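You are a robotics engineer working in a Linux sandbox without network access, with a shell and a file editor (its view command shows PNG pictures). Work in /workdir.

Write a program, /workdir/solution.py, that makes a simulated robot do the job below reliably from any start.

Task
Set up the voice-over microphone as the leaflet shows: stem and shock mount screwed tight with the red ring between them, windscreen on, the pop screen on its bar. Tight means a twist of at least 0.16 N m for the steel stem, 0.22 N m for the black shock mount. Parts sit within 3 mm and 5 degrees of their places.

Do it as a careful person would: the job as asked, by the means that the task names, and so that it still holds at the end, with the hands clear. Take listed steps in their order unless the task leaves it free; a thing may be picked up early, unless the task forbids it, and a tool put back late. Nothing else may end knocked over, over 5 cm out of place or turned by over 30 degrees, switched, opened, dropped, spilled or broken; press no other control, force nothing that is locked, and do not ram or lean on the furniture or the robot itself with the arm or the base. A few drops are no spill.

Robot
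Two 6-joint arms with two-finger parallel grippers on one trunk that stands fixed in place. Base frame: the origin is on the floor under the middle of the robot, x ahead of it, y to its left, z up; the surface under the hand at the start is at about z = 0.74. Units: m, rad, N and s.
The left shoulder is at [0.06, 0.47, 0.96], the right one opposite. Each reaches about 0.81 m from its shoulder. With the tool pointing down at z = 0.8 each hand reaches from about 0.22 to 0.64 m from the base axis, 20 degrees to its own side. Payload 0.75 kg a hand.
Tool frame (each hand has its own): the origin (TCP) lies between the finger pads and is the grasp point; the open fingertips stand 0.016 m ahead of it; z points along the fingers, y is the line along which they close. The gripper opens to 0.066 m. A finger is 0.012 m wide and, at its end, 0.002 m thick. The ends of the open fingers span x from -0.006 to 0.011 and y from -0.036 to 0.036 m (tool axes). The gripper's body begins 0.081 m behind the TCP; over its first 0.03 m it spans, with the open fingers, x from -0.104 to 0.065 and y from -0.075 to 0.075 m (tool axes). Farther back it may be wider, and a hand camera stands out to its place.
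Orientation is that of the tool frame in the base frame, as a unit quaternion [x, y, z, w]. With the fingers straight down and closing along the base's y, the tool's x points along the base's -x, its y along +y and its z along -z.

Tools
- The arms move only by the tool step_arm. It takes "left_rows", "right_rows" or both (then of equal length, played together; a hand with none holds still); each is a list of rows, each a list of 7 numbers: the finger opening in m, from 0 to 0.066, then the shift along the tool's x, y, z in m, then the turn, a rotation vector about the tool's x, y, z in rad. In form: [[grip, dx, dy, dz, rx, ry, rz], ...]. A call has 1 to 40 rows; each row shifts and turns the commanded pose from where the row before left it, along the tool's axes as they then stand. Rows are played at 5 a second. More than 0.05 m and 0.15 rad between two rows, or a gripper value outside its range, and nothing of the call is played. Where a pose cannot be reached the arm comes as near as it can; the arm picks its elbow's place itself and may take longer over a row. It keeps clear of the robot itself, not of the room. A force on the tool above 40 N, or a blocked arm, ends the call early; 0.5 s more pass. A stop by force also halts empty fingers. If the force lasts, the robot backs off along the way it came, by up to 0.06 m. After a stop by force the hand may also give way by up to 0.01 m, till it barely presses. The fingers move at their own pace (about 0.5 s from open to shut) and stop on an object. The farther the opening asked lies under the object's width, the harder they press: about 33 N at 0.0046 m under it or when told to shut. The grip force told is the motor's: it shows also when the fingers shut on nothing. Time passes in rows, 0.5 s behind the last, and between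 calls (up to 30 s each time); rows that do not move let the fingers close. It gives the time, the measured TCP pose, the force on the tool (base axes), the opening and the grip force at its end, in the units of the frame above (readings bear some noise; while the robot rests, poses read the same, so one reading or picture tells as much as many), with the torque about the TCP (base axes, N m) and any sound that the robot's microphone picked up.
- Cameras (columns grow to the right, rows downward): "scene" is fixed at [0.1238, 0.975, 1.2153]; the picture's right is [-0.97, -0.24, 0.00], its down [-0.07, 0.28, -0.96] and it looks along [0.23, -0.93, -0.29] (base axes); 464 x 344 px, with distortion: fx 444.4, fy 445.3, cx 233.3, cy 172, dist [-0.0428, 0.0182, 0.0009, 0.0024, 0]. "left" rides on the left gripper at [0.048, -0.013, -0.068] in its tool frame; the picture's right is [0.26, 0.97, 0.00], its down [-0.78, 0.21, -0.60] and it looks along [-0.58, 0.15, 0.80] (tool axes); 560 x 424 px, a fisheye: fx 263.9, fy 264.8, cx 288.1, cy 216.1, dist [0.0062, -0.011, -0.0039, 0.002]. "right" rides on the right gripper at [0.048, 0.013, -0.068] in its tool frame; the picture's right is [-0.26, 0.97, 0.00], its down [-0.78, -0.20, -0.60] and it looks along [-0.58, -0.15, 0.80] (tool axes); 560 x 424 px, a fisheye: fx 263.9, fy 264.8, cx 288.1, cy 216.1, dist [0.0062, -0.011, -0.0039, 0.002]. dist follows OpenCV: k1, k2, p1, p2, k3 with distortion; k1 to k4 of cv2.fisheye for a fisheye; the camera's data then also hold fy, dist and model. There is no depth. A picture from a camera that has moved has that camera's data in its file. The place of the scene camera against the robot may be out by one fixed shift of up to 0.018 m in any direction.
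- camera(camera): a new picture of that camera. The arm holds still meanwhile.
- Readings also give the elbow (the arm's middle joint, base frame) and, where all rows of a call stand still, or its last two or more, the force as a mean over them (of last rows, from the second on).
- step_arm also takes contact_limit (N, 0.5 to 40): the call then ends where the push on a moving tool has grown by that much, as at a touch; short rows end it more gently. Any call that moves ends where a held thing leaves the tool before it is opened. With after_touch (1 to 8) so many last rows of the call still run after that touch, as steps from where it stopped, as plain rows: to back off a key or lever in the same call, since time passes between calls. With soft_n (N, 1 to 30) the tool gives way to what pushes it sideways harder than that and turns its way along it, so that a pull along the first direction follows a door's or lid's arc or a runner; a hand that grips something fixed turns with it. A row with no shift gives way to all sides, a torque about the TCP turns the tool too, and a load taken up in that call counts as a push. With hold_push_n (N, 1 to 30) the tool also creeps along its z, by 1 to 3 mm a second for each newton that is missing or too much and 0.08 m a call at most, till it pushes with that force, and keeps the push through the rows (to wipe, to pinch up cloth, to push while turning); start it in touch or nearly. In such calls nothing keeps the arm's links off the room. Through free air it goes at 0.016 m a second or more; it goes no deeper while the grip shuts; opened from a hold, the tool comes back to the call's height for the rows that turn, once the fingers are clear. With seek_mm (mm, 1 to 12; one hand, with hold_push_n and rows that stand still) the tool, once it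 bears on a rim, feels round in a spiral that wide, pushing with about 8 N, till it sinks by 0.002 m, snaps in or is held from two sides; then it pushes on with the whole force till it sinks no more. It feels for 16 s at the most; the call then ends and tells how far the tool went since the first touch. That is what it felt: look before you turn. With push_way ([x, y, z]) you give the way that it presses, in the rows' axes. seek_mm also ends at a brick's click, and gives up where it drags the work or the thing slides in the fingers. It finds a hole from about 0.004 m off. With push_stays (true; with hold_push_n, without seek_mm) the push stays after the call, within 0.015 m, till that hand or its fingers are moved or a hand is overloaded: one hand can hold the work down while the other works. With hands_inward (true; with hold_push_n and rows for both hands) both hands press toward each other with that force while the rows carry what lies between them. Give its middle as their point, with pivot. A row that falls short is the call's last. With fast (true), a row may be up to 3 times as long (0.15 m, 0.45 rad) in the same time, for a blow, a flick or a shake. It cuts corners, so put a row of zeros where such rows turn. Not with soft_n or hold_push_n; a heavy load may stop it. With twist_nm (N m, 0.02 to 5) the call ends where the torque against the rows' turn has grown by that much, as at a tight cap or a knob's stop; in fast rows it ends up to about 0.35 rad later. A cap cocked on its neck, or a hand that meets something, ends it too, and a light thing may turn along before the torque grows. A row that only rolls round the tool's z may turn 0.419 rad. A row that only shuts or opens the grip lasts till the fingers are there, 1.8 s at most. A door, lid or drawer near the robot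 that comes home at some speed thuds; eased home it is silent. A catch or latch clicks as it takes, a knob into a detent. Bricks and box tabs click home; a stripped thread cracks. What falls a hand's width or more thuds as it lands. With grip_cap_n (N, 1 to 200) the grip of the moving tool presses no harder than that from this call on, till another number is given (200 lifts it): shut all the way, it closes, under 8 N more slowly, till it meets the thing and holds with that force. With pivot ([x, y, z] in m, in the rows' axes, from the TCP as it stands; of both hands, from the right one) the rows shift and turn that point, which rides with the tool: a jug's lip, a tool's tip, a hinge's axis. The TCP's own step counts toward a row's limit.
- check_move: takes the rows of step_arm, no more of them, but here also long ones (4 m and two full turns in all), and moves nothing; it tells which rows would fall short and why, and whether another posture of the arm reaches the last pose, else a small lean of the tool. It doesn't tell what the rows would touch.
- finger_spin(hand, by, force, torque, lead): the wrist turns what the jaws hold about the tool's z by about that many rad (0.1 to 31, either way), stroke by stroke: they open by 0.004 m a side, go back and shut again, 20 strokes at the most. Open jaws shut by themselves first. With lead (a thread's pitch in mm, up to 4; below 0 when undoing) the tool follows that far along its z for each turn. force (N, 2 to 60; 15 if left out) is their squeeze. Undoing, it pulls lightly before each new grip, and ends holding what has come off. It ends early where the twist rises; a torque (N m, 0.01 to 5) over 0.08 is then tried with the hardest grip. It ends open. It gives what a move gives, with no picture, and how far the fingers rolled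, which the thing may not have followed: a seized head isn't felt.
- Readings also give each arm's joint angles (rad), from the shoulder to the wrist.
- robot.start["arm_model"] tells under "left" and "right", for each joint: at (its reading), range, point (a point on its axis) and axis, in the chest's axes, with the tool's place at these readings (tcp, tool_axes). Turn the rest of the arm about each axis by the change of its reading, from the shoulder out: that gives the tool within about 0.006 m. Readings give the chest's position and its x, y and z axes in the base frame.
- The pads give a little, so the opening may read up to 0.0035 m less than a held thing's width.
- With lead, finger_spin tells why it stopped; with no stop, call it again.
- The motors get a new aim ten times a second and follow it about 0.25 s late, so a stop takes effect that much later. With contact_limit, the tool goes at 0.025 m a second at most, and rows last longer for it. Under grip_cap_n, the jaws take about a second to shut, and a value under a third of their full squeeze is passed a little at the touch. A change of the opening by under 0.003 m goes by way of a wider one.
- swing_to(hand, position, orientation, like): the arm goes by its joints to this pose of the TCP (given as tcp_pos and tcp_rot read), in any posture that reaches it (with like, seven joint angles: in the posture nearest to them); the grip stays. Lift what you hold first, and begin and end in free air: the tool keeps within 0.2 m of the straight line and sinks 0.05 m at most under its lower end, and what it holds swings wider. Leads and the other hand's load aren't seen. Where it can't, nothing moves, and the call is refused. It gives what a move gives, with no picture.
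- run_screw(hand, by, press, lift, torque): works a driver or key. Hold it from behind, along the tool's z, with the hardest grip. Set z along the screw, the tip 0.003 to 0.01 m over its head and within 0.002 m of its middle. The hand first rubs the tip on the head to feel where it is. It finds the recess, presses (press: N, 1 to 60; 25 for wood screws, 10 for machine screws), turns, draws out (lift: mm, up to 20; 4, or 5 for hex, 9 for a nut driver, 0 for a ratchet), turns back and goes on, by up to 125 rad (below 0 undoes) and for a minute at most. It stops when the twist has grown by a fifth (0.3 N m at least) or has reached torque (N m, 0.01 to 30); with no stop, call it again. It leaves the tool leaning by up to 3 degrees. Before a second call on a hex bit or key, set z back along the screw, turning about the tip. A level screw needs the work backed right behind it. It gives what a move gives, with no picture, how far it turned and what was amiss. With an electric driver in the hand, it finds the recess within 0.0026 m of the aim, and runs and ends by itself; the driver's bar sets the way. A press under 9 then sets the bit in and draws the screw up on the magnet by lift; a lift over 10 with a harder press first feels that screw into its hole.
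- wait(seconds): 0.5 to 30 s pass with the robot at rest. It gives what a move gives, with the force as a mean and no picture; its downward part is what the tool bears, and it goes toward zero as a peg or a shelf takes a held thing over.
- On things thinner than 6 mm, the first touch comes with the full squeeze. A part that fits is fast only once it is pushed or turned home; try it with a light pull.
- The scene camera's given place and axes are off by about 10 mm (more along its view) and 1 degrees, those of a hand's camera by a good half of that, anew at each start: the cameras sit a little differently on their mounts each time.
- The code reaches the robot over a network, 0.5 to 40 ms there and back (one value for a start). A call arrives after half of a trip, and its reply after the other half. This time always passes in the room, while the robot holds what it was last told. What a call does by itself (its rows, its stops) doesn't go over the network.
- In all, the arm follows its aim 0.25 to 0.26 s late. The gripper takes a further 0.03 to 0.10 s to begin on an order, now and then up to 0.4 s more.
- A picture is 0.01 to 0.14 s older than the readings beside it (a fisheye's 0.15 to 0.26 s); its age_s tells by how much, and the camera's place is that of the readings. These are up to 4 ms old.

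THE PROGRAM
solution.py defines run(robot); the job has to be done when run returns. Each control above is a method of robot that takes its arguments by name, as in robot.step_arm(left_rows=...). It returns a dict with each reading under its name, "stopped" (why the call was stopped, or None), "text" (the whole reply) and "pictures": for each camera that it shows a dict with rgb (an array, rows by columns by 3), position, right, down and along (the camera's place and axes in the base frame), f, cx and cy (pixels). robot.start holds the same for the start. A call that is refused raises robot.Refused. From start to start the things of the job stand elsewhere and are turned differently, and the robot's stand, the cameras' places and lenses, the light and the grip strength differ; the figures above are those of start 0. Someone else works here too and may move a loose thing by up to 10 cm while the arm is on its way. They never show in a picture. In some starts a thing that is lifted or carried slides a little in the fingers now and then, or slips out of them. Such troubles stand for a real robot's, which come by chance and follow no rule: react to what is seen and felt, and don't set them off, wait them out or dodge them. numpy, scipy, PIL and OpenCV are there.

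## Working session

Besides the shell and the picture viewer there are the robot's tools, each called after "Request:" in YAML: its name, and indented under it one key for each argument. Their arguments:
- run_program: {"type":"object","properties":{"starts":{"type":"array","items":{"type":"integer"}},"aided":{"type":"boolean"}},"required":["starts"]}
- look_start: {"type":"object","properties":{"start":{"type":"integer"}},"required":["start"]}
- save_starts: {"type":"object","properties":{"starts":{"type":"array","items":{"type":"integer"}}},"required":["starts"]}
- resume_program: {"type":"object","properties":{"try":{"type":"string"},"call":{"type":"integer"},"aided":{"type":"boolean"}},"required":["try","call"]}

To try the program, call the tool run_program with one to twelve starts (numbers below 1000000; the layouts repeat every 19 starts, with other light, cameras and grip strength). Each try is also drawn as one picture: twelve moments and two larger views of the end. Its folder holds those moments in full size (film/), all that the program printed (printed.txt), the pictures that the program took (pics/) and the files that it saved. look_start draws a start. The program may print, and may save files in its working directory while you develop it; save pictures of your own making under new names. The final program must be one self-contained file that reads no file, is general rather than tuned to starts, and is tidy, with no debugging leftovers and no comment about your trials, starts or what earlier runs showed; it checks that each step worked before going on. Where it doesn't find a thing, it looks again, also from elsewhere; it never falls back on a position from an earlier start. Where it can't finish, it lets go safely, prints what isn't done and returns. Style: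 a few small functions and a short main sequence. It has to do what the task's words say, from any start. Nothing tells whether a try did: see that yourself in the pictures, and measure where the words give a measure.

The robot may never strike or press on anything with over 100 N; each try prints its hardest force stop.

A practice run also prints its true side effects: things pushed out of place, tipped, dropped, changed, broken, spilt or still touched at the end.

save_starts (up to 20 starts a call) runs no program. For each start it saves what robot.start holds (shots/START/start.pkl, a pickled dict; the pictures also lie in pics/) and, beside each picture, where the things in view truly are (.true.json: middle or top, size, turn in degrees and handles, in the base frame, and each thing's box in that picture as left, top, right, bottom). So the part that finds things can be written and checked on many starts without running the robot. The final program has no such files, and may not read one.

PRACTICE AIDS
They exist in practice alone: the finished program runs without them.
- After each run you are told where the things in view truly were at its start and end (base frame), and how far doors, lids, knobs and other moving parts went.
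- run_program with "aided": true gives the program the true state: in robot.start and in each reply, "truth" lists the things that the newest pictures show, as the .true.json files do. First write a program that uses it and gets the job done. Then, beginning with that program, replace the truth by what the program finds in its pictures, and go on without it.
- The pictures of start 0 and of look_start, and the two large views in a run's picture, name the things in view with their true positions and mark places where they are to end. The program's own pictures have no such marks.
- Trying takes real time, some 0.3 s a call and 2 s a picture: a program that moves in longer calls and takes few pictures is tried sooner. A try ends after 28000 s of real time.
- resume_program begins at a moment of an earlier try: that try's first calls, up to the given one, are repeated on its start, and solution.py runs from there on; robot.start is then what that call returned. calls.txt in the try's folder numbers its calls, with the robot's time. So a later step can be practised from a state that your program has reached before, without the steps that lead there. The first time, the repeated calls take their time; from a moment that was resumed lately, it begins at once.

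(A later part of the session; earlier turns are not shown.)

```bash
cd /workdir; python3 -c "
import json
for s in [1,2,3,8]:
  for c in ['scene','right','left']:
    for t in json.load(open(f'shots/{s}/pics/000_{c}.true.json'))['things']:
        if 'leaf' in t['name'] or 'nut' in t['name']: print(s,c,t)
"
mkdir -p dev; cat > dev/base.py <<'EOF'
import pickle
import numpy as np
import cv2
from scipy.spatial.transform import Rotation as Rot

DOWN = np.diag([-1.0, 1.0, -1.0])
LOG = []

def rv(v): return Rot.from_rotvec(v).as_matrix()
def Rz(a): return rv([0, 0, np.radians(a)])
def Ry(a): return rv([0, np.radians(a), 0])
def Rx(a): return rv([np.radians(a), 0, 0])

class Arm:
    def __init__(self, robot, side):
        self.robot, self.side = robot, side
        self.take(robot.start)
        self.cp, self.cR = self.p.copy(), self.R.copy()
        self.grip = 0.066
    def take(self, r):
        s = self.side
        self.r = r
        self.p = np.array(r[s + '_tcp_pos']); self.R = Rot.from_quat(r[s + '_tcp_rot']).as_matrix()
        self.f = np.array(r[s + '_force']); self.w = r[s + '_width']
    def rows(self, p, R, step=0.03, astep=0.12):
        w = Rot.from_matrix(self.cR.T @ R).as_rotvec()
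        n = int(max(1, np.ceil(np.linalg.norm(p - self.cp) / step), np.ceil(np.linalg.norm(w) / astep)))
        rows = []
        Rk = self.cR
        for k in range(n):
            rows.append([self.grip, *map(float, Rk.T @ (p - self.cp) / n), *map(float, w / n)])
            Rk = Rk @ rv(w / n)
        return rows
    def go(self, p, R=None, step=0.03, still=0, **kw):
        p = np.array(p, float); R = self.cR if R is None else R
        rows = self.rows(p, R, step) + [[self.grip, 0, 0, 0, 0, 0, 0]] * still
        for i in range(0, len(rows), 40):
            r = self.robot.step_arm(**{self.side + '_rows': rows[i:i + 40]}, **kw)
            self.take(r)
        self.cp, self.cR = p, R
        e = np.degrees(Rot.from_matrix(self.R @ R.T).as_rotvec())
        print(self.side, 'go', p.round(4), 'err mm', ((self.p - p) * 1e3).round(1), 'deg', e.round(1), 'F', self.f, 'w', self.w, r['stopped'], 't', r['time_s'], list(r.get('pictures', {})))
        return r
    def snap(self, tag='', cam=None):
        r = self.robot.camera(camera=cam or self.side)
        LOG.append((tag, r))
        return r

def dump():
    pickle.dump(LOG, open('log.pkl', 'wb'))
EOF
cat dev/base.py - > solution.py <<'EOF'

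def run(robot):
    L, R = Arm(robot, 'left'), Arm(robot, 'right')
    print([a for a in dir(robot) if not a.startswith('_')])
    print(robot.start.keys(), robot.start['truth'])
    r = L.go([0.25, 0.35, 1.05], DOWN)
    print(r['text']); print(r.keys())
    # start 3: board 0.415,-0.03 ; leaflet 0.657,-0.077
    for y in (0.07, -0.01, -0.09, -0.17):
        R.go([0.56, y, 0.98], Ry(-20) @ DOWN, still=2)
        r = R.snap('leaf')
    print(r['text']); print(r.keys())
    for y in (-0.19, -0.11, -0.03, 0.05):
        R.go([0.55, y, 0.92], Ry(0) @ DOWN, still=2)
        r = R.snap('leaf')
    R.snap('s', 'scene')
    dump()
EOF
```

```text
1 scene {'name': 'microphone leaflet', 'centre': [0.605, -0.043, 0.873], 'size': [0.42, 0.193, 0.265], 'yaw': -89.0, 'tilt': 0, 'foot_top_z': [0.74, 1.005], 'box': [302, 104, 471, 320]}
1 right {'name': 'microphone leaflet', 'centre': [0.605, -0.043, 0.873], 'size': [0.42, 0.193, 0.265], 'yaw': -89.0, 'tilt': 0, 'foot_top_z': [0.74, 1.005], 'box': [277, 155, 567, 396]}
1 left {'name': 'microphone leaflet', 'centre': [0.605, -0.043, 0.873], 'size': [0.42, 0.193, 0.265], 'yaw': -89.0, 'tilt': 0, 'foot_top_z': [0.74, 1.005], 'box': [71, 169, 288, 373]}
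2 scene {'name': 'microphone leaflet', 'centre': [0.649, -0.093, 0.873], 'size': [0.42, 0.193, 0.265], 'yaw': -92.0, 'tilt': 0, 'foot_top_z': [0.74, 1.005], 'box': [96, 91, 222, 218]}
2 right {'name': 'microphone leaflet', 'centre': [0.649, -0.093, 0.873], 'size': [0.42, 0.193, 0.265], 'yaw': -92.0, 'tilt': 0, 'foot_top_z': [0.74, 1.005], 'box': [258, 208, 492, 384]}
2 left {'name': 'microphone leaflet', 'centre': [0.649, -0.093, 0.873], 'size': [0.42, 0.193, 0.265], 'yaw': -92.0, 'tilt': 0, 'foot_top_z': [0.74, 1.005], 'box': [30, 163, 261, 416]}
3 scene {'name': 'microphone leaflet', 'centre': [0.657, -0.077, 0.873], 'size': [0.42, 0.193, 0.265], 'yaw': -90.0, 'tilt': 0, 'foot_top_z': [0.74, 1.005], 'box': [4, 67, 218, 244]}
3 right {'name': 'microphone leaflet', 'centre': [0.657, -0.077, 0.873], 'size': [0.42, 0.193, 0.265], 'yaw': -90.0, 'tilt': 0, 'foot_top_z': [0.74, 1.005], 'box': [284, 135, 548, 380]}
3 left {'name': 'microphone leaflet', 'centre': [0.657, -0.077, 0.873], 'size': [0.42, 0.193, 0.265], 'yaw': -90.0, 'tilt': 0, 'foot_top_z': [0.74, 1.005], 'box': [48, 216, 267, 413]}
8 scene {'name': 'microphone leaflet', 'centre': [0.651, -0.142, 0.873], 'size': [0.42, 0.193, 0.265], 'yaw': -92.0, 'tilt': 0, 'foot_top_z': [0.74, 1.005], 'box': [-2, 72, 181, 252]}
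8 scene {'name': 'black thumb nut', 'centre': [0.445, 0.435, 0.757], 'size': [0.027, 0.027, 0.016], 'yaw': -90.0, 'tilt': 0, 'foot_top_z': [0.749, 0.765]}
8 right {'name': 'microphone leaflet', 'centre': [0.651, -0.142, 0.873], 'size': [0.42, 0.193, 0.265], 'yaw': -92.0, 'tilt': 0, 'foot_top_z': [0.74, 1.005], 'box': [270, 185, 520, 370]}
8 right {'name': 'black thumb nut', 'centre': [0.445, 0.435, 0.757], 'size': [0.027, 0.027, 0.016], 'yaw': -90.0, 'tilt': 0, 'foot_top_z': [0.749, 0.765]}
8 left {'name': 'microphone leaflet', 'centre': [0.651, -0.142, 0.873], 'size': [0.42, 0.193, 0.265], 'yaw': -92.0, 'tilt': 0, 'foot_top_z': [0.74, 1.005], 'box': [34, 144, 245, 404]}
8 left {'name': 'black thumb nut', 'centre': [0.445, 0.435, 0.757], 'size': [0.027, 0.027, 0.016], 'yaw': -90.0, 'tilt': 0, 'foot_top_z': [0.749, 0.765], 'box': [443, 194, 458, 210]}
```

Request:
run_program:
  starts: [3]
  aided: true

```text
start 3: the program ran to its end; ended at 15 s after 18 calls; force stops 0; side effects: none; picture: runs/002_start3/film.png
truly, at the start (base frame, m): red damper ring middle [0.34, 0.139, 0.755], turned 19.0 degrees; silver microphone middle [0.475, -0.145, 0.814], turned -90.0 degrees; blue windscreen middle [0.465, -0.225, 0.778], turned -90.0 degrees; flat steel bar middle [0.345, -0.14, 0.824], turned -90.0 degrees; round pop screen middle [0.355, -0.215, 0.806], turned -90.0 degrees; steel stem middle [0.345, 0.08, 0.789], turned -90.0 degrees; black shock mount middle [0.471, 0.108, 0.77], turned 6.0 degrees; microphone foot middle [0.415, -0.03, 0.764], turned -90.0 degrees; microphone parts board middle [0.415, -0.03, 0.755], turned -90.0 degrees; microphone leaflet middle [0.657, -0.077, 0.873], turned -90.0 degrees
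truly, at the end (base frame, m): red damper ring middle [0.34, 0.139, 0.755], turned 19.0 degrees; silver microphone middle [0.475, -0.145, 0.814], turned -90.0 degrees; blue windscreen middle [0.465, -0.225, 0.778], turned -90.0 degrees; flat steel bar middle [0.345, -0.14, 0.824], turned -90.0 degrees; round pop screen middle [0.355, -0.215, 0.806], turned -90.0 degrees; steel stem middle [0.345, 0.08, 0.789], turned -90.0 degrees; black shock mount middle [0.471, 0.108, 0.77], turned 6.0 degrees; microphone foot middle [0.415, -0.03, 0.764], turned -90.0 degrees; microphone parts board middle [0.415, -0.03, 0.755], turned -90.0 degrees; microphone leaflet middle [0.657, -0.077, 0.873], turned -90.0 degrees; black thumb nut middle [0.495, 0.485, 0.757], turned -90.0 degrees; silver sleeve middle [0.495, 0.545, 0.792], turned -90.0 degrees; silver sleeve middle [0.495, 0.6, 0.792], turned -90.0 degrees
rophone leaflet', 'centre': [0.657, -0.077, 0.873], 'size': [0.42, 0.193, 0.265], 'yaw': -90.0, 'tilt': 0, 'foot_top_z': [0.74, 1.005]}]
left go [0.25 0.35 1.05] err mm [ 0.9 -1.8  1. ] deg [-0.5 -0.5  0.3] F [ 5.3 -3.7  2.5] w 0.0659 None t 2.3 []
time_s: 2.3
left_tcp_pos: [0.2509, 0.3482, 1.051]
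left_tcp_rot: [-0.003, 1.0, -0.004, 0.004]
left_force: [5.3, -3.7, 2.5]
left_wrist_torque: [-0.07, -0.22, -0.01]
left_width: 0.0659
left_grasp_force: 0.2
left_joint angles: [0.565, -0.445, 0.0, 2.035, 0.002, 1.541, 0.569]
left_elbow: [-0.003, 0.5095, 1.2602]
right_tcp_pos: [0.3599, -0.2099, 1.0444]
right_tcp_rot: [-0.002, 1.0, -0.004, -0.006]
right_force: [-2.4, -2.1, -2.2]
right_wrist_torque: [0.05, -0.18, 0.0]
right_width: 0.0657
right_grasp_force: 0.1
right_joint angles: [0.712, 0.136, 0.0, 1.45, 0.003, 1.569, 0.709]
right_elbow: [0.1381, -0.4041, 1.2491]
left joints allow a turn about the tool's z of: [3.491, -2.443]
chest position: [0.0001, -0.0, 0.96]
chest axes: [[1.0, 0.0, 0.0], [0.0, 1.0, 0.0], [0.0, 0.0, 1.0]]
dict_keys(['stopped', 'text', 'time_s', 'left_tcp_pos', 'left_tcp_rot', 'left_force', 'left_wrist_torque', 'left_width', 'left_grasp_force', 'left_joint angles', 'left_elbow', 'right_tcp_pos', 'right_tcp_rot', 'right_force', 'right_wrist_torque', 'right_width', 'right_grasp_force', 'right_joint angles', 'right_elbow', "left joints allow a turn about the tool's z of", 'chest position', 'chest axes', 'truth', 'pictures'])
right go [0.56 0.07 0.98] err mm [ -93.2 -131.8   32.1] deg [ 0.1  9.9 -0.1] F [-5.  -6.1 -0.9] w 0.0657 None t 4.4 []
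right go [ 0.56 -0.01  0.98] err mm [ -93.3 -131.9   21. ] deg [-0.9 10.8 -0.3] F [12.2 12.4  2.1] w 0.0657 None t 6.1 []
right go [ 0.56 -0.09  0.98] err mm [ -93.1 -133.    23.5] deg [-0.7 10.8 -0.2] F [11.5  7.6  1.9] w 0.0657 None t 7.6 []
right go [ 0.56 -0.17  0.98] err mm [ -93.8 -131.9   25.4] deg [-0.3 10.8 -0.2] F [10.8  5.   2.1] w 0.0657 None t 9.1 []
taken
dict_keys(['stopped', 'text', 'taken', 'truth', 'pictures'])
right go [ 0.55 -0.19  0.92] err mm [-106.1 -133.4   35.8] deg [ 0.1  9.6 -0.2] F [-9.2 -3.3 -1.5] w 0.0657 None t 10.6 []
right go [ 0.55 -0.11  0.92] err mm [-106.3 -133.6   34.8] deg [0.  9.5 0.2] F [-10.   -6.3  -2.2] w 0.0657 None t 12.1 []
right go [ 0.55 -0.03  0.92] err mm [-105.2 -134.    33.9] deg [-0.1  9.5  0.1] F [-10.8  -8.   -2.7] w 0.0657 None t 13.6 []
right go [0.55 0.05 0.92] err mm [-104.8 -133.1   34.3] deg [-0.3  9.5  0.1] F [-12.1  -9.7  -2.8] w 0.0657 None t 15.2 []
```

```bash
cd /workdir; ls -R runs/002_start3 | head -70; cat runs/002_start3/calls.txt | cut -c1-200; head -c 700 runs/002_start3/printed.txt
```

```text
runs/002_start3:
calls.txt
film
film.png
log.pkl
pics
printed.txt
solution.py

runs/002_start3/film:
00_0s.png
01_0s.png
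02_6s.png
03_6s.png
04_6s.png
05_12s.png
06_12s.png
07_15s.png
08_15s.png
09_15s.png
10_15s.png
11_15s.png

runs/002_start3/pics:
000_left.json
000_left.png
000_right.json
000_right.png
000_scene.json
000_scene.png
003_right.json
003_right.png
006_right.json
006_right.png
008_right.json
008_right.png
010_right.json
010_right.png
012_right.json
012_right.png
015_right.json
015_right.png
017_right.json
017_right.png
019_right.json
019_right.png
020_scene.json
020_scene.png
1 2.3 s step_arm
2 4.4 s step_arm
3 4.4 s camera
4 6.1 s step_arm
5 6.1 s camera
6 7.6 s step_arm
7 7.6 s camera
8 9.1 s step_arm
9 9.1 s camera
10 10.6 s step_arm
11 10.6 s camera
12 12.1 s step_arm
13 12.1 s camera
14 13.6 s step_arm
15 13.6 s camera
16 15.2 s step_arm
17 15.2 s camera
18 15.2 s camera
['Refused', 'start']
dict_keys(['stopped', 'text', 'time_s', 'left_tcp_pos', 'left_tcp_rot', 'left_force', 'left_wrist_torque', 'left_width', 'left_grasp_force', 'left_joint angles', 'left_elbow', 'right_tcp_pos', 'right_tcp_rot', 'right_force', 'right_wrist_torque', 'right_width', 'right_grasp_force', 'right_joint angles', 'right_elbow', 'chest position', 'chest axes', 'truth', 'pictures', 'arm_model']) [{'name': 'red damper ring', 'centre': [0.34, 0.139, 0.755], 'size': [0.038, 0.038, 0.012], 'yaw': 19.0, 'tilt': 0, 'foot_top_z': [0.749, 0.761]}, {'name': 'silver microphone', 'centre': [0.475, -0.145, 0.814], 'size': [0.032, 0.032, 0.13], 'yaw': -90.0, 'tilt': 0, 'foot_top_z': [0.749, 0.87
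```

View /workdir/runs/002_start3/film.png

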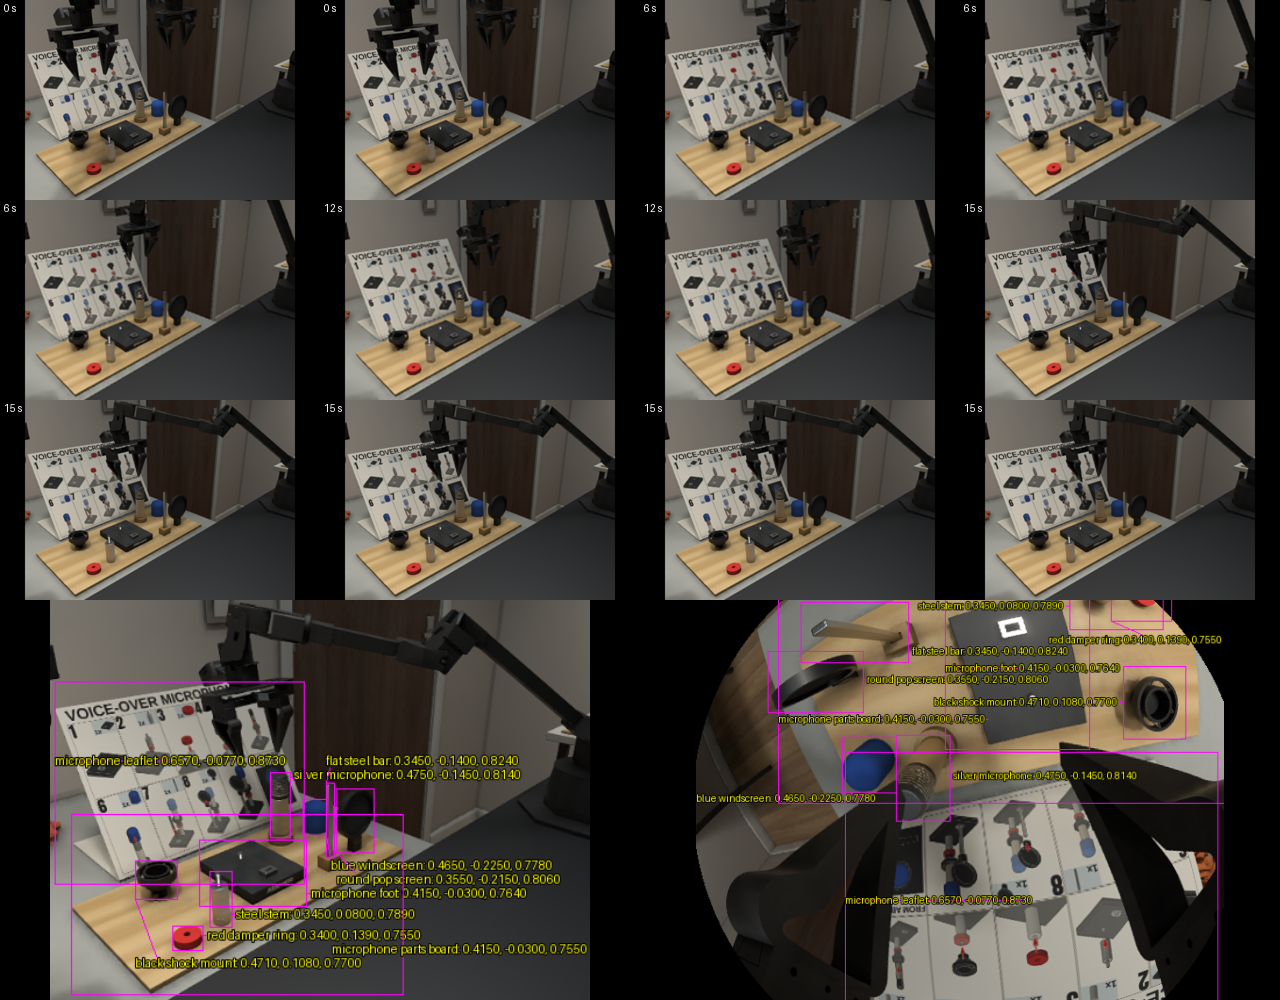

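```bash
cd /workdir; cat > dev/kin.py <<'EOF'

SIGN = {'left': -1.0, 'right': 1.0}
UPPER, FORE, HAND, CRANK = np.hypot(0.3, 0.05955), 0.3, 0.1998, np.arctan2(0.05955, 0.3)

def shoulder(side): return np.array([0.06, -0.47 * SIGN[side], 0.96])

def fk(side, q):
    s = SIGN[side]
    R = rv([0, 0, s * q[0]]) @ rv([0, q[1], 0])
    p = shoulder(side) + R @ [0.05955, 0, 0.3]
    R = R @ rv([0, q[3], 0])
    p = p + R @ [0, 0, FORE]
    R = R @ rv([0, 0, s * q[4]]) @ rv([0, q[5], 0]) @ rv([0, 0, s * q[6]])
    return p + R @ [0, 0, HAND], R

def ik(side, p, R):
    s = SIGN[side]
    w = p - HAND * R[:, 2] - shoulder(side)
    d = np.linalg.norm(w)
    if d > UPPER + FORE: return None
    az = np.arctan2(w[1], w[0])
    aim = np.arctan2(np.hypot(w[0], w[1]), w[2])
    a = aim - np.arccos((UPPER**2 + d*d - FORE**2) / (2 * UPPER * d))
    b = aim + np.arccos((FORE**2 + d*d - UPPER**2) / (2 * FORE * d))
    M = (rv([0, 0, az]) @ rv([0, b, 0])).T @ R
    q4, q5, q6 = np.arctan2(M[1, 2], M[0, 2]), np.arccos(np.clip(M[2, 2], -1, 1)), np.arctan2(M[2, 1], -M[2, 0])
    return np.array([s * az, a - CRANK, 0, b - a + CRANK, s * q4, q5, s * q6])

def reach(side, p, R): return np.linalg.norm(p - HAND * R[:, 2] - shoulder(side))

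def tool(az, tilt, roll=0): return Rz(az) @ Ry(-tilt) @ DOWN @ Rz(roll)
EOF
cat dev/base.py dev/kin.py > dev/lib0.py
python3 - <<'EOF'
import sys; sys.path.insert(0,'dev')
from lib0 import *
for s in [0,1,9]:
    d=pickle.load(open(f'shots/{s}/start.pkl','rb'))
    for side in SIGN:
        m=d['arm_model'][side]
        p,R=fk(side,m['at']); print(((p-np.array(m['tcp'])-[0,0,.96])*1e3).round(2),np.abs(R.T-m['tool_axes']).max(), (ik(side,p,R)-m['at']).round(4))
for y in (-0.2,-0.12,-0.04,0.04,0.12):
    side='right' if y<-0.0 else 'left'
    for p in ([0.53,y,0.92],[0.58,y,1.0]):
        p=np.array(p); R=tool(20*SIGN[side],50); print(side,p,reach(side,p,R),ik(side,p,R))
EOF
cat dev/lib0.py - > solution.py <<'EOF'

def run(robot):
    L, R = Arm(robot, 'left'), Arm(robot, 'right')
    L.go([0.25, 0.35, 1.05], DOWN)
    T = tool(15, 50)
    for p in ([0.56, -0.2, 1.0], [0.56, -0.12, 1.0], [0.56, -0.04, 1.0], [0.54, -0.01, 0.93], [0.54, -0.10, 0.94], [0.54, -0.2, 0.91]):
        R.go(p, T, still=2); R.snap('leaf')
    R.go([0.4, -0.3, 1.05], tool(15, 20))
    R.go([0.25, -0.35, 1.05], DOWN)
    T = tool(-15, 50)
    for p in ([0.56, 0.12, 1.0], [0.56, 0.04, 1.0], [0.53, 0.04, 0.91], [0.53, 0.12, 0.91]):
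        L.go(p, T, still=2); L.snap('leaf')
    dump()
EOF
```

```text
[-0.06 -0.04 -0.02] 0.00085543667997966 [ 0.  0.  0. -0. -0. -0.  0.]
[-0.1  -0.04 -0.05] 0.000896643003069757 [ 0.  0.  0. -0. -0.  0.  0.]
[-0.11 -0.03 -0.02] 0.0008704822071420623 [ 0.  0.  0. -0. -0.  0.  0.]
[-0.   -0.   -0.05] 0.0008570704646961823 [ 0.  0.  0. -0.  0.  0. -0.]
[-0.12 -0.02 -0.09] 0.0009684067927477925 [ 0.  0.  0.  0. -0. -0.  0.]
[-0.14  0.01 -0.1 ] 0.0009283665939640133 [ 0. -0.  0. -0. -0.  0.  0.]
right [ 0.53 -0.2   0.92] 0.40197258590423807 [ 0.58843138  0.318551    0.          1.88672514 -1.17187942  0.19839291
  1.32034043]
right [ 0.58 -0.2   1.  ] 0.466098771553142 [ 0.52452997  0.32009245  0.          1.58205142 -0.35346033  0.39664296
  0.44148526]
right [ 0.53 -0.12  0.92] 0.45034016002946825 [ 0.73970761  0.45306879  0.          1.66160292 -1.0092496   0.35183181
  1.23914894]
right [ 0.58 -0.12  1.  ] 0.5084017749380652 [ 0.6693887   0.46832623  0.          1.34616871 -0.49356901  0.53416192
  0.64373992]
right [ 0.53 -0.04  0.92] 0.5067845298074855 [ 0.85840716  0.62578732  0.          1.35594817 -0.85918375  0.51579456
  1.13442908]
right [ 0.58 -0.04  1.  ] 0.5590140111634073 [ 0.78735772  0.6770101   0.          0.98758975 -0.51459495  0.72153268
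  0.69407372]
left [0.53 0.04 0.92] 0.5067845298074855 [ 0.85840716  0.62578732  0.          1.35594817 -0.85918375  0.51579456
  1.13442908]
left [0.58 0.04 1.  ] 0.5590140111634073 [ 0.78735772  0.6770101   0.          0.98758975 -0.51459495  0.72153268
  0.69407372]
left [0.53 0.12 0.92] 0.45034016002946825 [ 0.73970761  0.45306879  0.          1.66160292 -1.0092496   0.35183181
  1.23914894]
left [0.58 0.12 1.  ] 0.5084017749380652 [ 0.6693887   0.46832623  0.          1.34616871 -0.49356901  0.53416192
  0.64373992]
```

Request:
run_program:
  starts: [1]
  aided: true

```text
start 1: the program ran to its end; ended at 26 s after 23 calls; force stops 0; side effects: none; picture: runs/003_start1/film.png
truly, at the start (base frame, m): red damper ring middle [0.282, 0.179, 0.755], turned 94.0 degrees; silver microphone middle [0.425, -0.095, 0.814], turned -90.0 degrees; blue windscreen middle [0.415, -0.175, 0.778], turned -90.0 degrees; flat steel bar middle [0.295, -0.09, 0.824], turned -90.0 degrees; round pop screen middle [0.305, -0.165, 0.806], turned -90.0 degrees; steel stem middle [0.295, 0.13, 0.789], turned -90.0 degrees; black shock mount middle [0.41, 0.17, 0.77], turned -90.0 degrees; microphone leaflet middle [0.605, -0.043, 0.873], turned -89.0 degrees; microphone foot middle [0.365, 0.02, 0.764], turned -90.0 degrees; microphone parts board middle [0.365, 0.02, 0.755], turned -90.0 degrees
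truly, at the end (base frame, m): red damper ring middle [0.282, 0.179, 0.755], turned 94.0 degrees; silver microphone middle [0.425, -0.095, 0.814], turned -90.0 degrees; blue windscreen middle [0.415, -0.175, 0.778], turned -90.0 degrees; flat steel bar middle [0.295, -0.09, 0.824], turned -90.0 degrees; round pop screen middle [0.305, -0.165, 0.806], turned -90.0 degrees; steel stem middle [0.295, 0.13, 0.789], turned -90.0 degrees; black shock mount middle [0.41, 0.17, 0.77], turned -90.0 degrees; microphone leaflet middle [0.605, -0.043, 0.873], turned -89.0 degrees; microphone foot middle [0.365, 0.02, 0.764], turned -90.0 degrees; microphone parts board middle [0.365, 0.02, 0.755], turned -90.0 degrees; orange crew t-shirt middle [0.827, 0.315, 0.781], its own corners (two of the hem, then the upper outer ends) [[0.783, 0.179, 0.742], [0.808, 0.315, 0.741], [0.904, 0.229, 0.743], [0.748, 0.245, 0.741]], the middle of its top edge [0.836, 0.455, 0.749], 13% lying open; black thumb nut middle [0.505, 0.535, 0.757], turned -90.0 degrees; black thumb nut middle [0.565, 0.535, 0.757], turned -90.0 degrees
truly, parts that move: light switch rocker turns from -7 (shut) to 7 (open) degrees: 7 at the start, 7 to 7 on the way, 7 at the end
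left go [0.25 0.35 1.05] err mm [ 1.4 -0.4 -0.8] deg [-0.1  0.5  0.1] F [ 5.2 -3.7  3.6] w 0.0659 None t 2.4 []
right go [ 0.56 -0.2   1.  ] err mm [-0.4  1.1  5.4] deg [ 0.3 -0.1 -0. ] F [-0.3  1.   3.8] w 0.0659 None t 4.9 []
right go [ 0.56 -0.12  1.  ] err mm [-1.6 -0.6 -1.7] deg [-0.3  0.4  0.1] F [-8.6 -9.1 -0.8] w 0.0659 None t 6.5 []
right go [ 0.56 -0.04  1.  ] err mm [-1.2 -2.3 -0.7] deg [-0.2  0.2 -0.1] F [-10.8 -11.9  -2.3] w 0.0659 None t 8.1 []
right go [ 0.54 -0.01  0.93] err mm [-1.  -0.3  6. ] deg [ 0.  -0.1 -0.3] F [0.3 0.2 2.5] w 0.0659 None t 9.7 []
right go [ 0.54 -0.1   0.94] err mm [ -1.2  -0.1 -11.6] deg [-1.1  1.  -0.4] F [10.  10.  -2.8] w 0.0659 None t 11.4 []
right go [ 0.54 -0.2   0.91] err mm [ 0.1  0.1 -7.6] deg [-0.6  0.8 -0.3] F [ 8.6  5.9 -4.9] w 0.0659 None t 13.2 []
right go [ 0.4  -0.3   1.05] err mm [-0.6  2.2 -6.6] deg [-0.1  0.8  0.1] F [ 0.6  1.2 -5.3] w 0.0659 None t 15.4 []
right go [ 0.25 -0.35  1.05] err mm [3.  1.3 0.4] deg [ 0.3 -0.3  0.1] F [6.5 3.5 2. ] w 0.0659 None t 17.2 []
left go [0.56 0.12 1.  ] err mm [-1.5  3.1  0.1] deg [-0.1  0.5 -0.1] F [-6.   6.5  1.1] w 0.0659 None t 20.7 []
left go [0.56 0.04 1.  ] err mm [-1.2  0.6  1.1] deg [-0.2  0.4  0. ] F [-8.6 11.  -1.3] w 0.0659 None t 22.3 []
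left go [0.53 0.04 0.91] err mm [-0.4  0.4  5.5] deg [-0.5  0.1  0.3] F [-0.5 -0.6  3. ] w 0.0659 None t 24.1 []
left go [0.53 0.12 0.91] err mm [ -1.   -0.2 -10.2] deg [0.5 1.3 0.1] F [ 8.4 -8.7 -4. ] w 0.0659 None t 25.7 []
```

```bash
cd /workdir; cat > dev/show.py <<'EOF'
import sys,pickle,numpy as np,cv2,glob
def pics(run):
    f=glob.glob(f'/workdir/runs/{int(run):03d}_*/log.pkl')[0]
    return [(t,c,p,r) for t,r in pickle.load(open(f,'rb')) for c,p in r.get('pictures',{}).items()]
def mosaic(ims,n):
    h=max(i.shape[0] for i in ims); w=max(i.shape[1] for i in ims)
    ims=[np.pad(i,((0,h-i.shape[0]),(0,w-i.shape[1]),(0,0))) for i in ims]
    while len(ims)%n: ims.append(ims[0]*0)
    return np.vstack([np.hstack(ims[i:i+n]) for i in range(0,len(ims),n)])
def gam(im,g=0.7): return (255*(im/255.)**g).astype(np.uint8)
if __name__=='__main__':
    P=pics(sys.argv[1]); idx=eval(sys.argv[2]) if len(sys.argv)>2 and sys.argv[2]!='-' else range(len(P)); n=int(sys.argv[3]) if len(sys.argv)>3 else 3; sc=float(sys.argv[4]) if len(sys.argv)>4 else 1
    ims=[]
    for i in idx:
        t,c,p,r=P[i]; im=gam(p['rgb'][:,:,::-1])
        if c!='scene': im=im[::-1,::-1]
        im=cv2.resize(im,None,fx=sc,fy=sc,interpolation=cv2.INTER_CUBIC if sc>1 else cv2.INTER_AREA)
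        cv2.putText(im,f'{i} {t}',(5,16),0,0.5,(0,255,255),1); ims.append(im)
    cv2.imwrite('/workdir/pics/v.png',mosaic(ims,n))
EOF
python3 dev/show.py 3 "[7,1,8,4]" 2 1.6
```

```text
(no output)
```

View /workdir/pics/v.png

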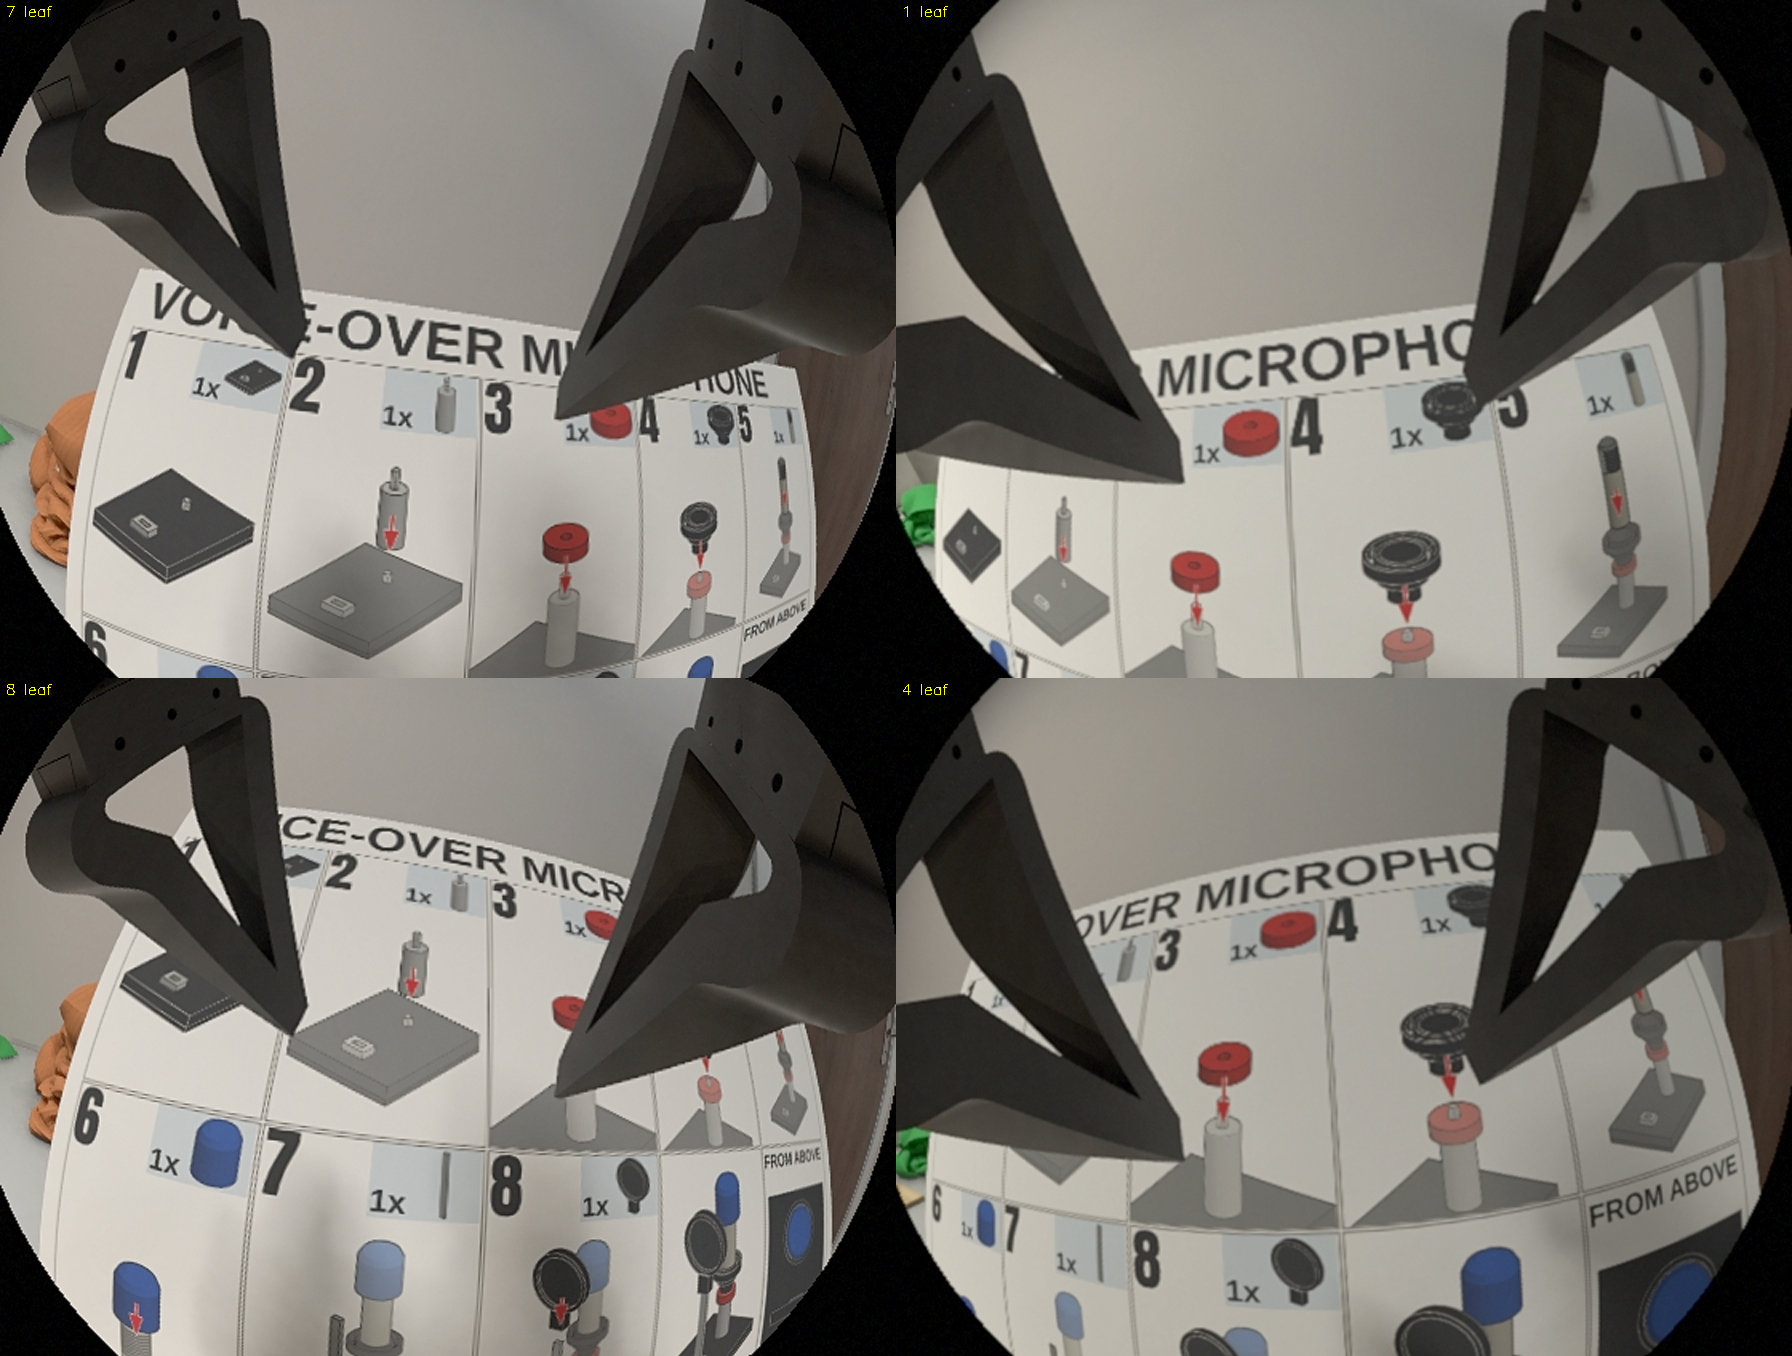

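```bash
cd /workdir; cat dev/lib0.py - > solution.py <<'EOF'

def run(robot):
    L, R = Arm(robot, 'left'), Arm(robot, 'right')
    B = np.array([0.365, 0.02, 0.749])
    def v(A, p, az, tilt, tag):
        p = B + p; T = tool(az, tilt)
        assert reach(A.side, p, T) < 0.6, reach(A.side, p, T)
        A.go(p, T, still=2); A.snap(tag)
    R.go([0.25, -0.35, 1.05], DOWN)
    v(L, [-0.05, 0.13, 0.17], -30, 10, 'stem')
    v(L, [-0.07, 0.11, 0.11], -60, 25, 'stem')
    v(L, [-0.08, 0.13, 0.075], -70, 35, 'stem')
    v(L, [-0.08, 0.16, 0.11], -70, 30, 'ring')
    v(L, [-0.083, 0.175, 0.04], -80, 30, 'ring')
    v(L, [-0.0, 0.2, 0.12], -70, 20, 'mount')
    v(L, [0.045, 0.15, 0.10], -60, 0, 'mount')
    v(L, [0.035, 0.18, 0.065], -70, 30, 'mount')
    v(L, [0.025, 0.22, 0.065], -70, 40, 'mount')
    v(L, [0.025, 0.21, 0.03], -70, 45, 'mount')
    v(L, [0.025, 0.2, 0.13], -60, 20, 'foot')
    v(L, [0.035, 0.0, 0.13], -55, 5, 'foot')
    v(L, [0.035, 0.0, 0.075], -65, 25, 'foot')
    v(L, [0.035, 0.0, 0.2], -45, 10, 'foot')
    v(L, [0.13, 0.0, 0.14], -15, 35, 'leaf')
    v(L, [0.035, 0.0, 0.25], -15, 10, 'foot')
    L.go([0.25, 0.35, 1.05], DOWN)
    v(R, [0.13, -0.12, 0.25], 15, 15, 'leaf')
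    v(R, [0.15, -0.10, 0.17], 15, 20, 'leaf')
    v(R, [0.15, -0.20, 0.17], 15, 20, 'leaf')
    v(R, [0.05, -0.15, 0.18], 50, 15, 'mic')
    v(R, [0.04, -0.23, 0.12], 80, 25, 'mic')
    v(R, [0.04, -0.26, 0.05], 80, 40, 'wind')
    v(R, [0.0, -0.28, 0.2], 60, 20, 'pop')
    v(R, [-0.08, -0.28, 0.06], 70, 40, 'pop')
    v(R, [-0.12, -0.25, 0.12], 40, 20, 'pop')
    v(R, [-0.11, -0.185, 0.11], 10, 15, 'pop')
    v(R, [-0.11, -0.12, 0.11], 10, 15, 'bar')
    v(R, [-0.11, -0.12, 0.2], 10, 10, 'bar')
    v(R, [-0.05, -0.12, 0.2], 10, 0, 'bar')
    v(R, [-0.03, 0.0, 0.2], 10, 0, 'sock')
    v(R, [-0.03, 0.0, 0.09], 10, 0, 'sock')
    v(R, [-0.03, 0.0, 0.25], 10, 0, 'sock')
    dump()
EOF
```

```text
(no output)
```

Request:
run_program:
  starts: [1]
  aided: true

```text
start 1: the program crashed; ended at 64 s after 64 calls; force stops 0; side effects: none; picture: runs/004_start1/film.png
truly, at the start (base frame, m): red damper ring middle [0.282, 0.179, 0.755], turned 94.0 degrees; silver microphone middle [0.425, -0.095, 0.814], turned -90.0 degrees; blue windscreen middle [0.415, -0.175, 0.778], turned -90.0 degrees; flat steel bar middle [0.295, -0.09, 0.824], turned -90.0 degrees; round pop screen middle [0.305, -0.165, 0.806], turned -90.0 degrees; steel stem middle [0.295, 0.13, 0.789], turned -90.0 degrees; black shock mount middle [0.41, 0.17, 0.77], turned -90.0 degrees; microphone leaflet middle [0.605, -0.043, 0.873], turned -89.0 degrees; microphone foot middle [0.365, 0.02, 0.764], turned -90.0 degrees; microphone parts board middle [0.365, 0.02, 0.755], turned -90.0 degrees
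truly, at the end (base frame, m): red damper ring middle [0.282, 0.179, 0.755], turned 94.0 degrees; silver microphone middle [0.425, -0.095, 0.814], turned -90.0 degrees; blue windscreen middle [0.415, -0.175, 0.778], turned -90.0 degrees; flat steel bar middle [0.295, -0.09, 0.824], turned -90.0 degrees; round pop screen middle [0.305, -0.165, 0.806], turned -90.0 degrees; steel stem middle [0.295, 0.13, 0.789], turned -90.0 degrees; black shock mount middle [0.41, 0.17, 0.77], turned -90.0 degrees; microphone foot middle [0.365, 0.02, 0.764], turned -90.0 degrees; microphone parts board middle [0.365, 0.02, 0.755], turned -90.0 degrees; microphone leaflet middle [0.605, -0.043, 0.873], turned -89.0 degrees; black thumb nut middle [0.445, 0.535, 0.757], turned -90.0 degrees; silver sleeve middle [0.445, 0.595, 0.792], turned -90.0 degrees; black thumb nut middle [0.505, 0.535, 0.757], turned -90.0 degrees; silver sleeve middle [0.51, 0.595, 0.792], turned -90.0 degrees; silver sleeve middle [0.445, 0.65, 0.792], turned -90.0 degrees
.1 -5.1] w 0.0659 None t 31.4 []
left go [0.25 0.35 1.05] err mm [ 2.1 -2.4 -0.6] deg [-0.3 -0.1 -0.1] F [ 4.8 -3.7  1. ] w 0.0659 None t 34.6 []
right go [ 0.495 -0.1    0.999] err mm [-1.3 -1.2  0.8] deg [-0.1  0.1 -0.5] F [-12.1 -10.9  -5.6] w 0.0659 None t 38.0 []
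right go [ 0.515 -0.08   0.919] err mm [ 2.5 -1.   6.1] deg [ 0.3 -0.2 -0.2] F [2.3 1.3 4.3] w 0.0659 None t 39.5 []
right go [ 0.515 -0.18   0.919] err mm [ -1.2   0.  -10.8] deg [-0.7  1.2 -0.3] F [11.4  8.7 -0.7] w 0.0659 None t 41.3 []
right go [ 0.415 -0.13   0.929] err mm [ 0.7  0.5 -7.8] deg [-0.6  0.4 -0.3] F [ 8.5  8.3 -2.2] w 0.0659 None t 43.5 []
right go [ 0.405 -0.21   0.869] err mm [-0.9  1.1 -5.2] deg [-0.2  0.5 -0.2] F [ 9.3  4.8 -2.6] w 0.0659 None t 45.5 []
right go [ 0.405 -0.24   0.799] err mm [3.6 2.5 4.5] deg [ 0.3 -0.6 -0.2] F [2.4 0.9 3.7] w 0.0659 None t 47.1 []
right go [ 0.365 -0.26   0.949] err mm [-2.5 -4.1 -4.4] deg [-0.5  1.  -0.2] F [ 0.3 -1.  -6.7] w 0.0659 None t 49.3 []
right go [ 0.285 -0.26   0.809] err mm [4.5 1.9 3.8] deg [-0.  -0.6  0. ] F [2.6 2.3 2.5] w 0.0659 None t 51.5 []
right go [ 0.245 -0.23   0.869] err mm [ 17.  -17.5 -32.3] deg [ 7.2 -4.5 13.6] F [ 0.4  0.6 -2.2] w 0.0659 None t 53.0 []
right go [ 0.255 -0.165  0.859] err mm [  2.9 -16.2 -17.9] deg [ 7.6 -5.6 13.7] F [-3.6 -5.3  0.9] w 0.0659 None t 55.0 []
right go [ 0.255 -0.1    0.859] err mm [-10.6 -17.4 -10. ] deg [ 7.5 -5.7 14. ] F [-2.3 -8.3  1.4] w 0.0659 None t 56.6 []
right go [ 0.255 -0.1    0.949] err mm [-21.6 -30.4 -18.2] deg [ 6.5 -5.2 13.8] F [-0.7  0.4 -5.6] w 0.0659 None t 58.4 []
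right go [ 0.315 -0.1    0.949] err mm [-22.9 -16.5  -5.2] deg [ 7.3 -5.9 13.8] F [-5.9 -7.2 -1.8] w 0.0659 None t 59.8 []
right go [0.335 0.02  0.949] err mm [-52.7 -15.5   9.6] deg [ 7.2 -5.7 14.1] F [ -5.2 -11.8  -2.1] w 0.0659 None t 61.8 []
right go [0.335 0.02  0.839] err mm [-42.7   3.3  13.9] deg [ 7.4 -5.8 14.1] F [-0.5 -1.9  3.9] w 0.0659 None t 63.6 []
Traceback (most recent call last):
  File "solution.py", line 123, in run
    v(R, [-0.03, 0.0, 0.25], 10, 0, 'sock')
    ~^^^^^^^^^^^^^^^^^^^^^^^^^^^^^^^^^^^^^^
  File "solution.py", line 88, in v
    assert reach(A.side, p, T) < 0.6, reach(A.side, p, T)
           ^^^^^^^^^^^^^^^^^^^^^^^^^
AssertionError: 0.6105329147556257
```

```bash
cd /workdir; cat > dev/show.py <<'EOF'
import sys,pickle,numpy as np,cv2,glob,json,os
def rundir(run): return glob.glob(f'/workdir/runs/{int(run):03d}_*')[0]
def pics(run):
    out=[]
    for f in sorted(glob.glob(rundir(run)+'/pics/*.png'),key=lambda f:(int(os.path.basename(f).split('_')[0]),f)):
        n=os.path.basename(f)[:-4]
        if n.startswith('000'): continue
        p=json.load(open(f[:-4]+'.json')); p={k:(np.array(v) if isinstance(v,list) else v) for k,v in p.items()}
        p['rgb']=cv2.imread(f)[:,:,::-1].copy()
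        out.append((n,n.split('_')[1],p))
    return out
def mosaic(ims,n):
    h=max(i.shape[0] for i in ims); w=max(i.shape[1] for i in ims)
    ims=[np.pad(i,((0,h-i.shape[0]),(0,w-i.shape[1]),(0,0))) for i in ims]
    while len(ims)%n: ims.append(ims[0]*0)
    return np.vstack([np.hstack(ims[i:i+n]) for i in range(0,len(ims),n)])
def gam(im,g=0.7): return (255*(im/255.)**g).astype(np.uint8)
if __name__=='__main__':
    P=pics(sys.argv[1]); idx=eval(sys.argv[2]) if len(sys.argv)>2 and sys.argv[2]!='-' else range(len(P)); n=int(sys.argv[3]) if len(sys.argv)>3 else 3; sc=float(sys.argv[4]) if len(sys.argv)>4 else 1
    ims=[]
    for i in idx:
        t,c,p=P[i]; im=gam(p['rgb'][:,:,::-1])
        if c!='scene': im=im[::-1,::-1]
        im=cv2.resize(im,None,fx=sc,fy=sc,interpolation=cv2.INTER_CUBIC if sc>1 else cv2.INTER_AREA)
        cv2.putText(im,f'{i} {t}',(5,16),0,0.5,(0,255,255),1); ims.append(im)
    cv2.imwrite('/workdir/pics/v.png',mosaic(ims,n))
EOF
python3 dev/show.py 4 "[1,2,4,6,7,9,11,12,14]" 3 1; cp pics/v.png pics/v1.png;  python3 dev/show.py 4 "[17,18,19,20,21,23,25,26,28]" 3 1
```

```text
(no output)
```

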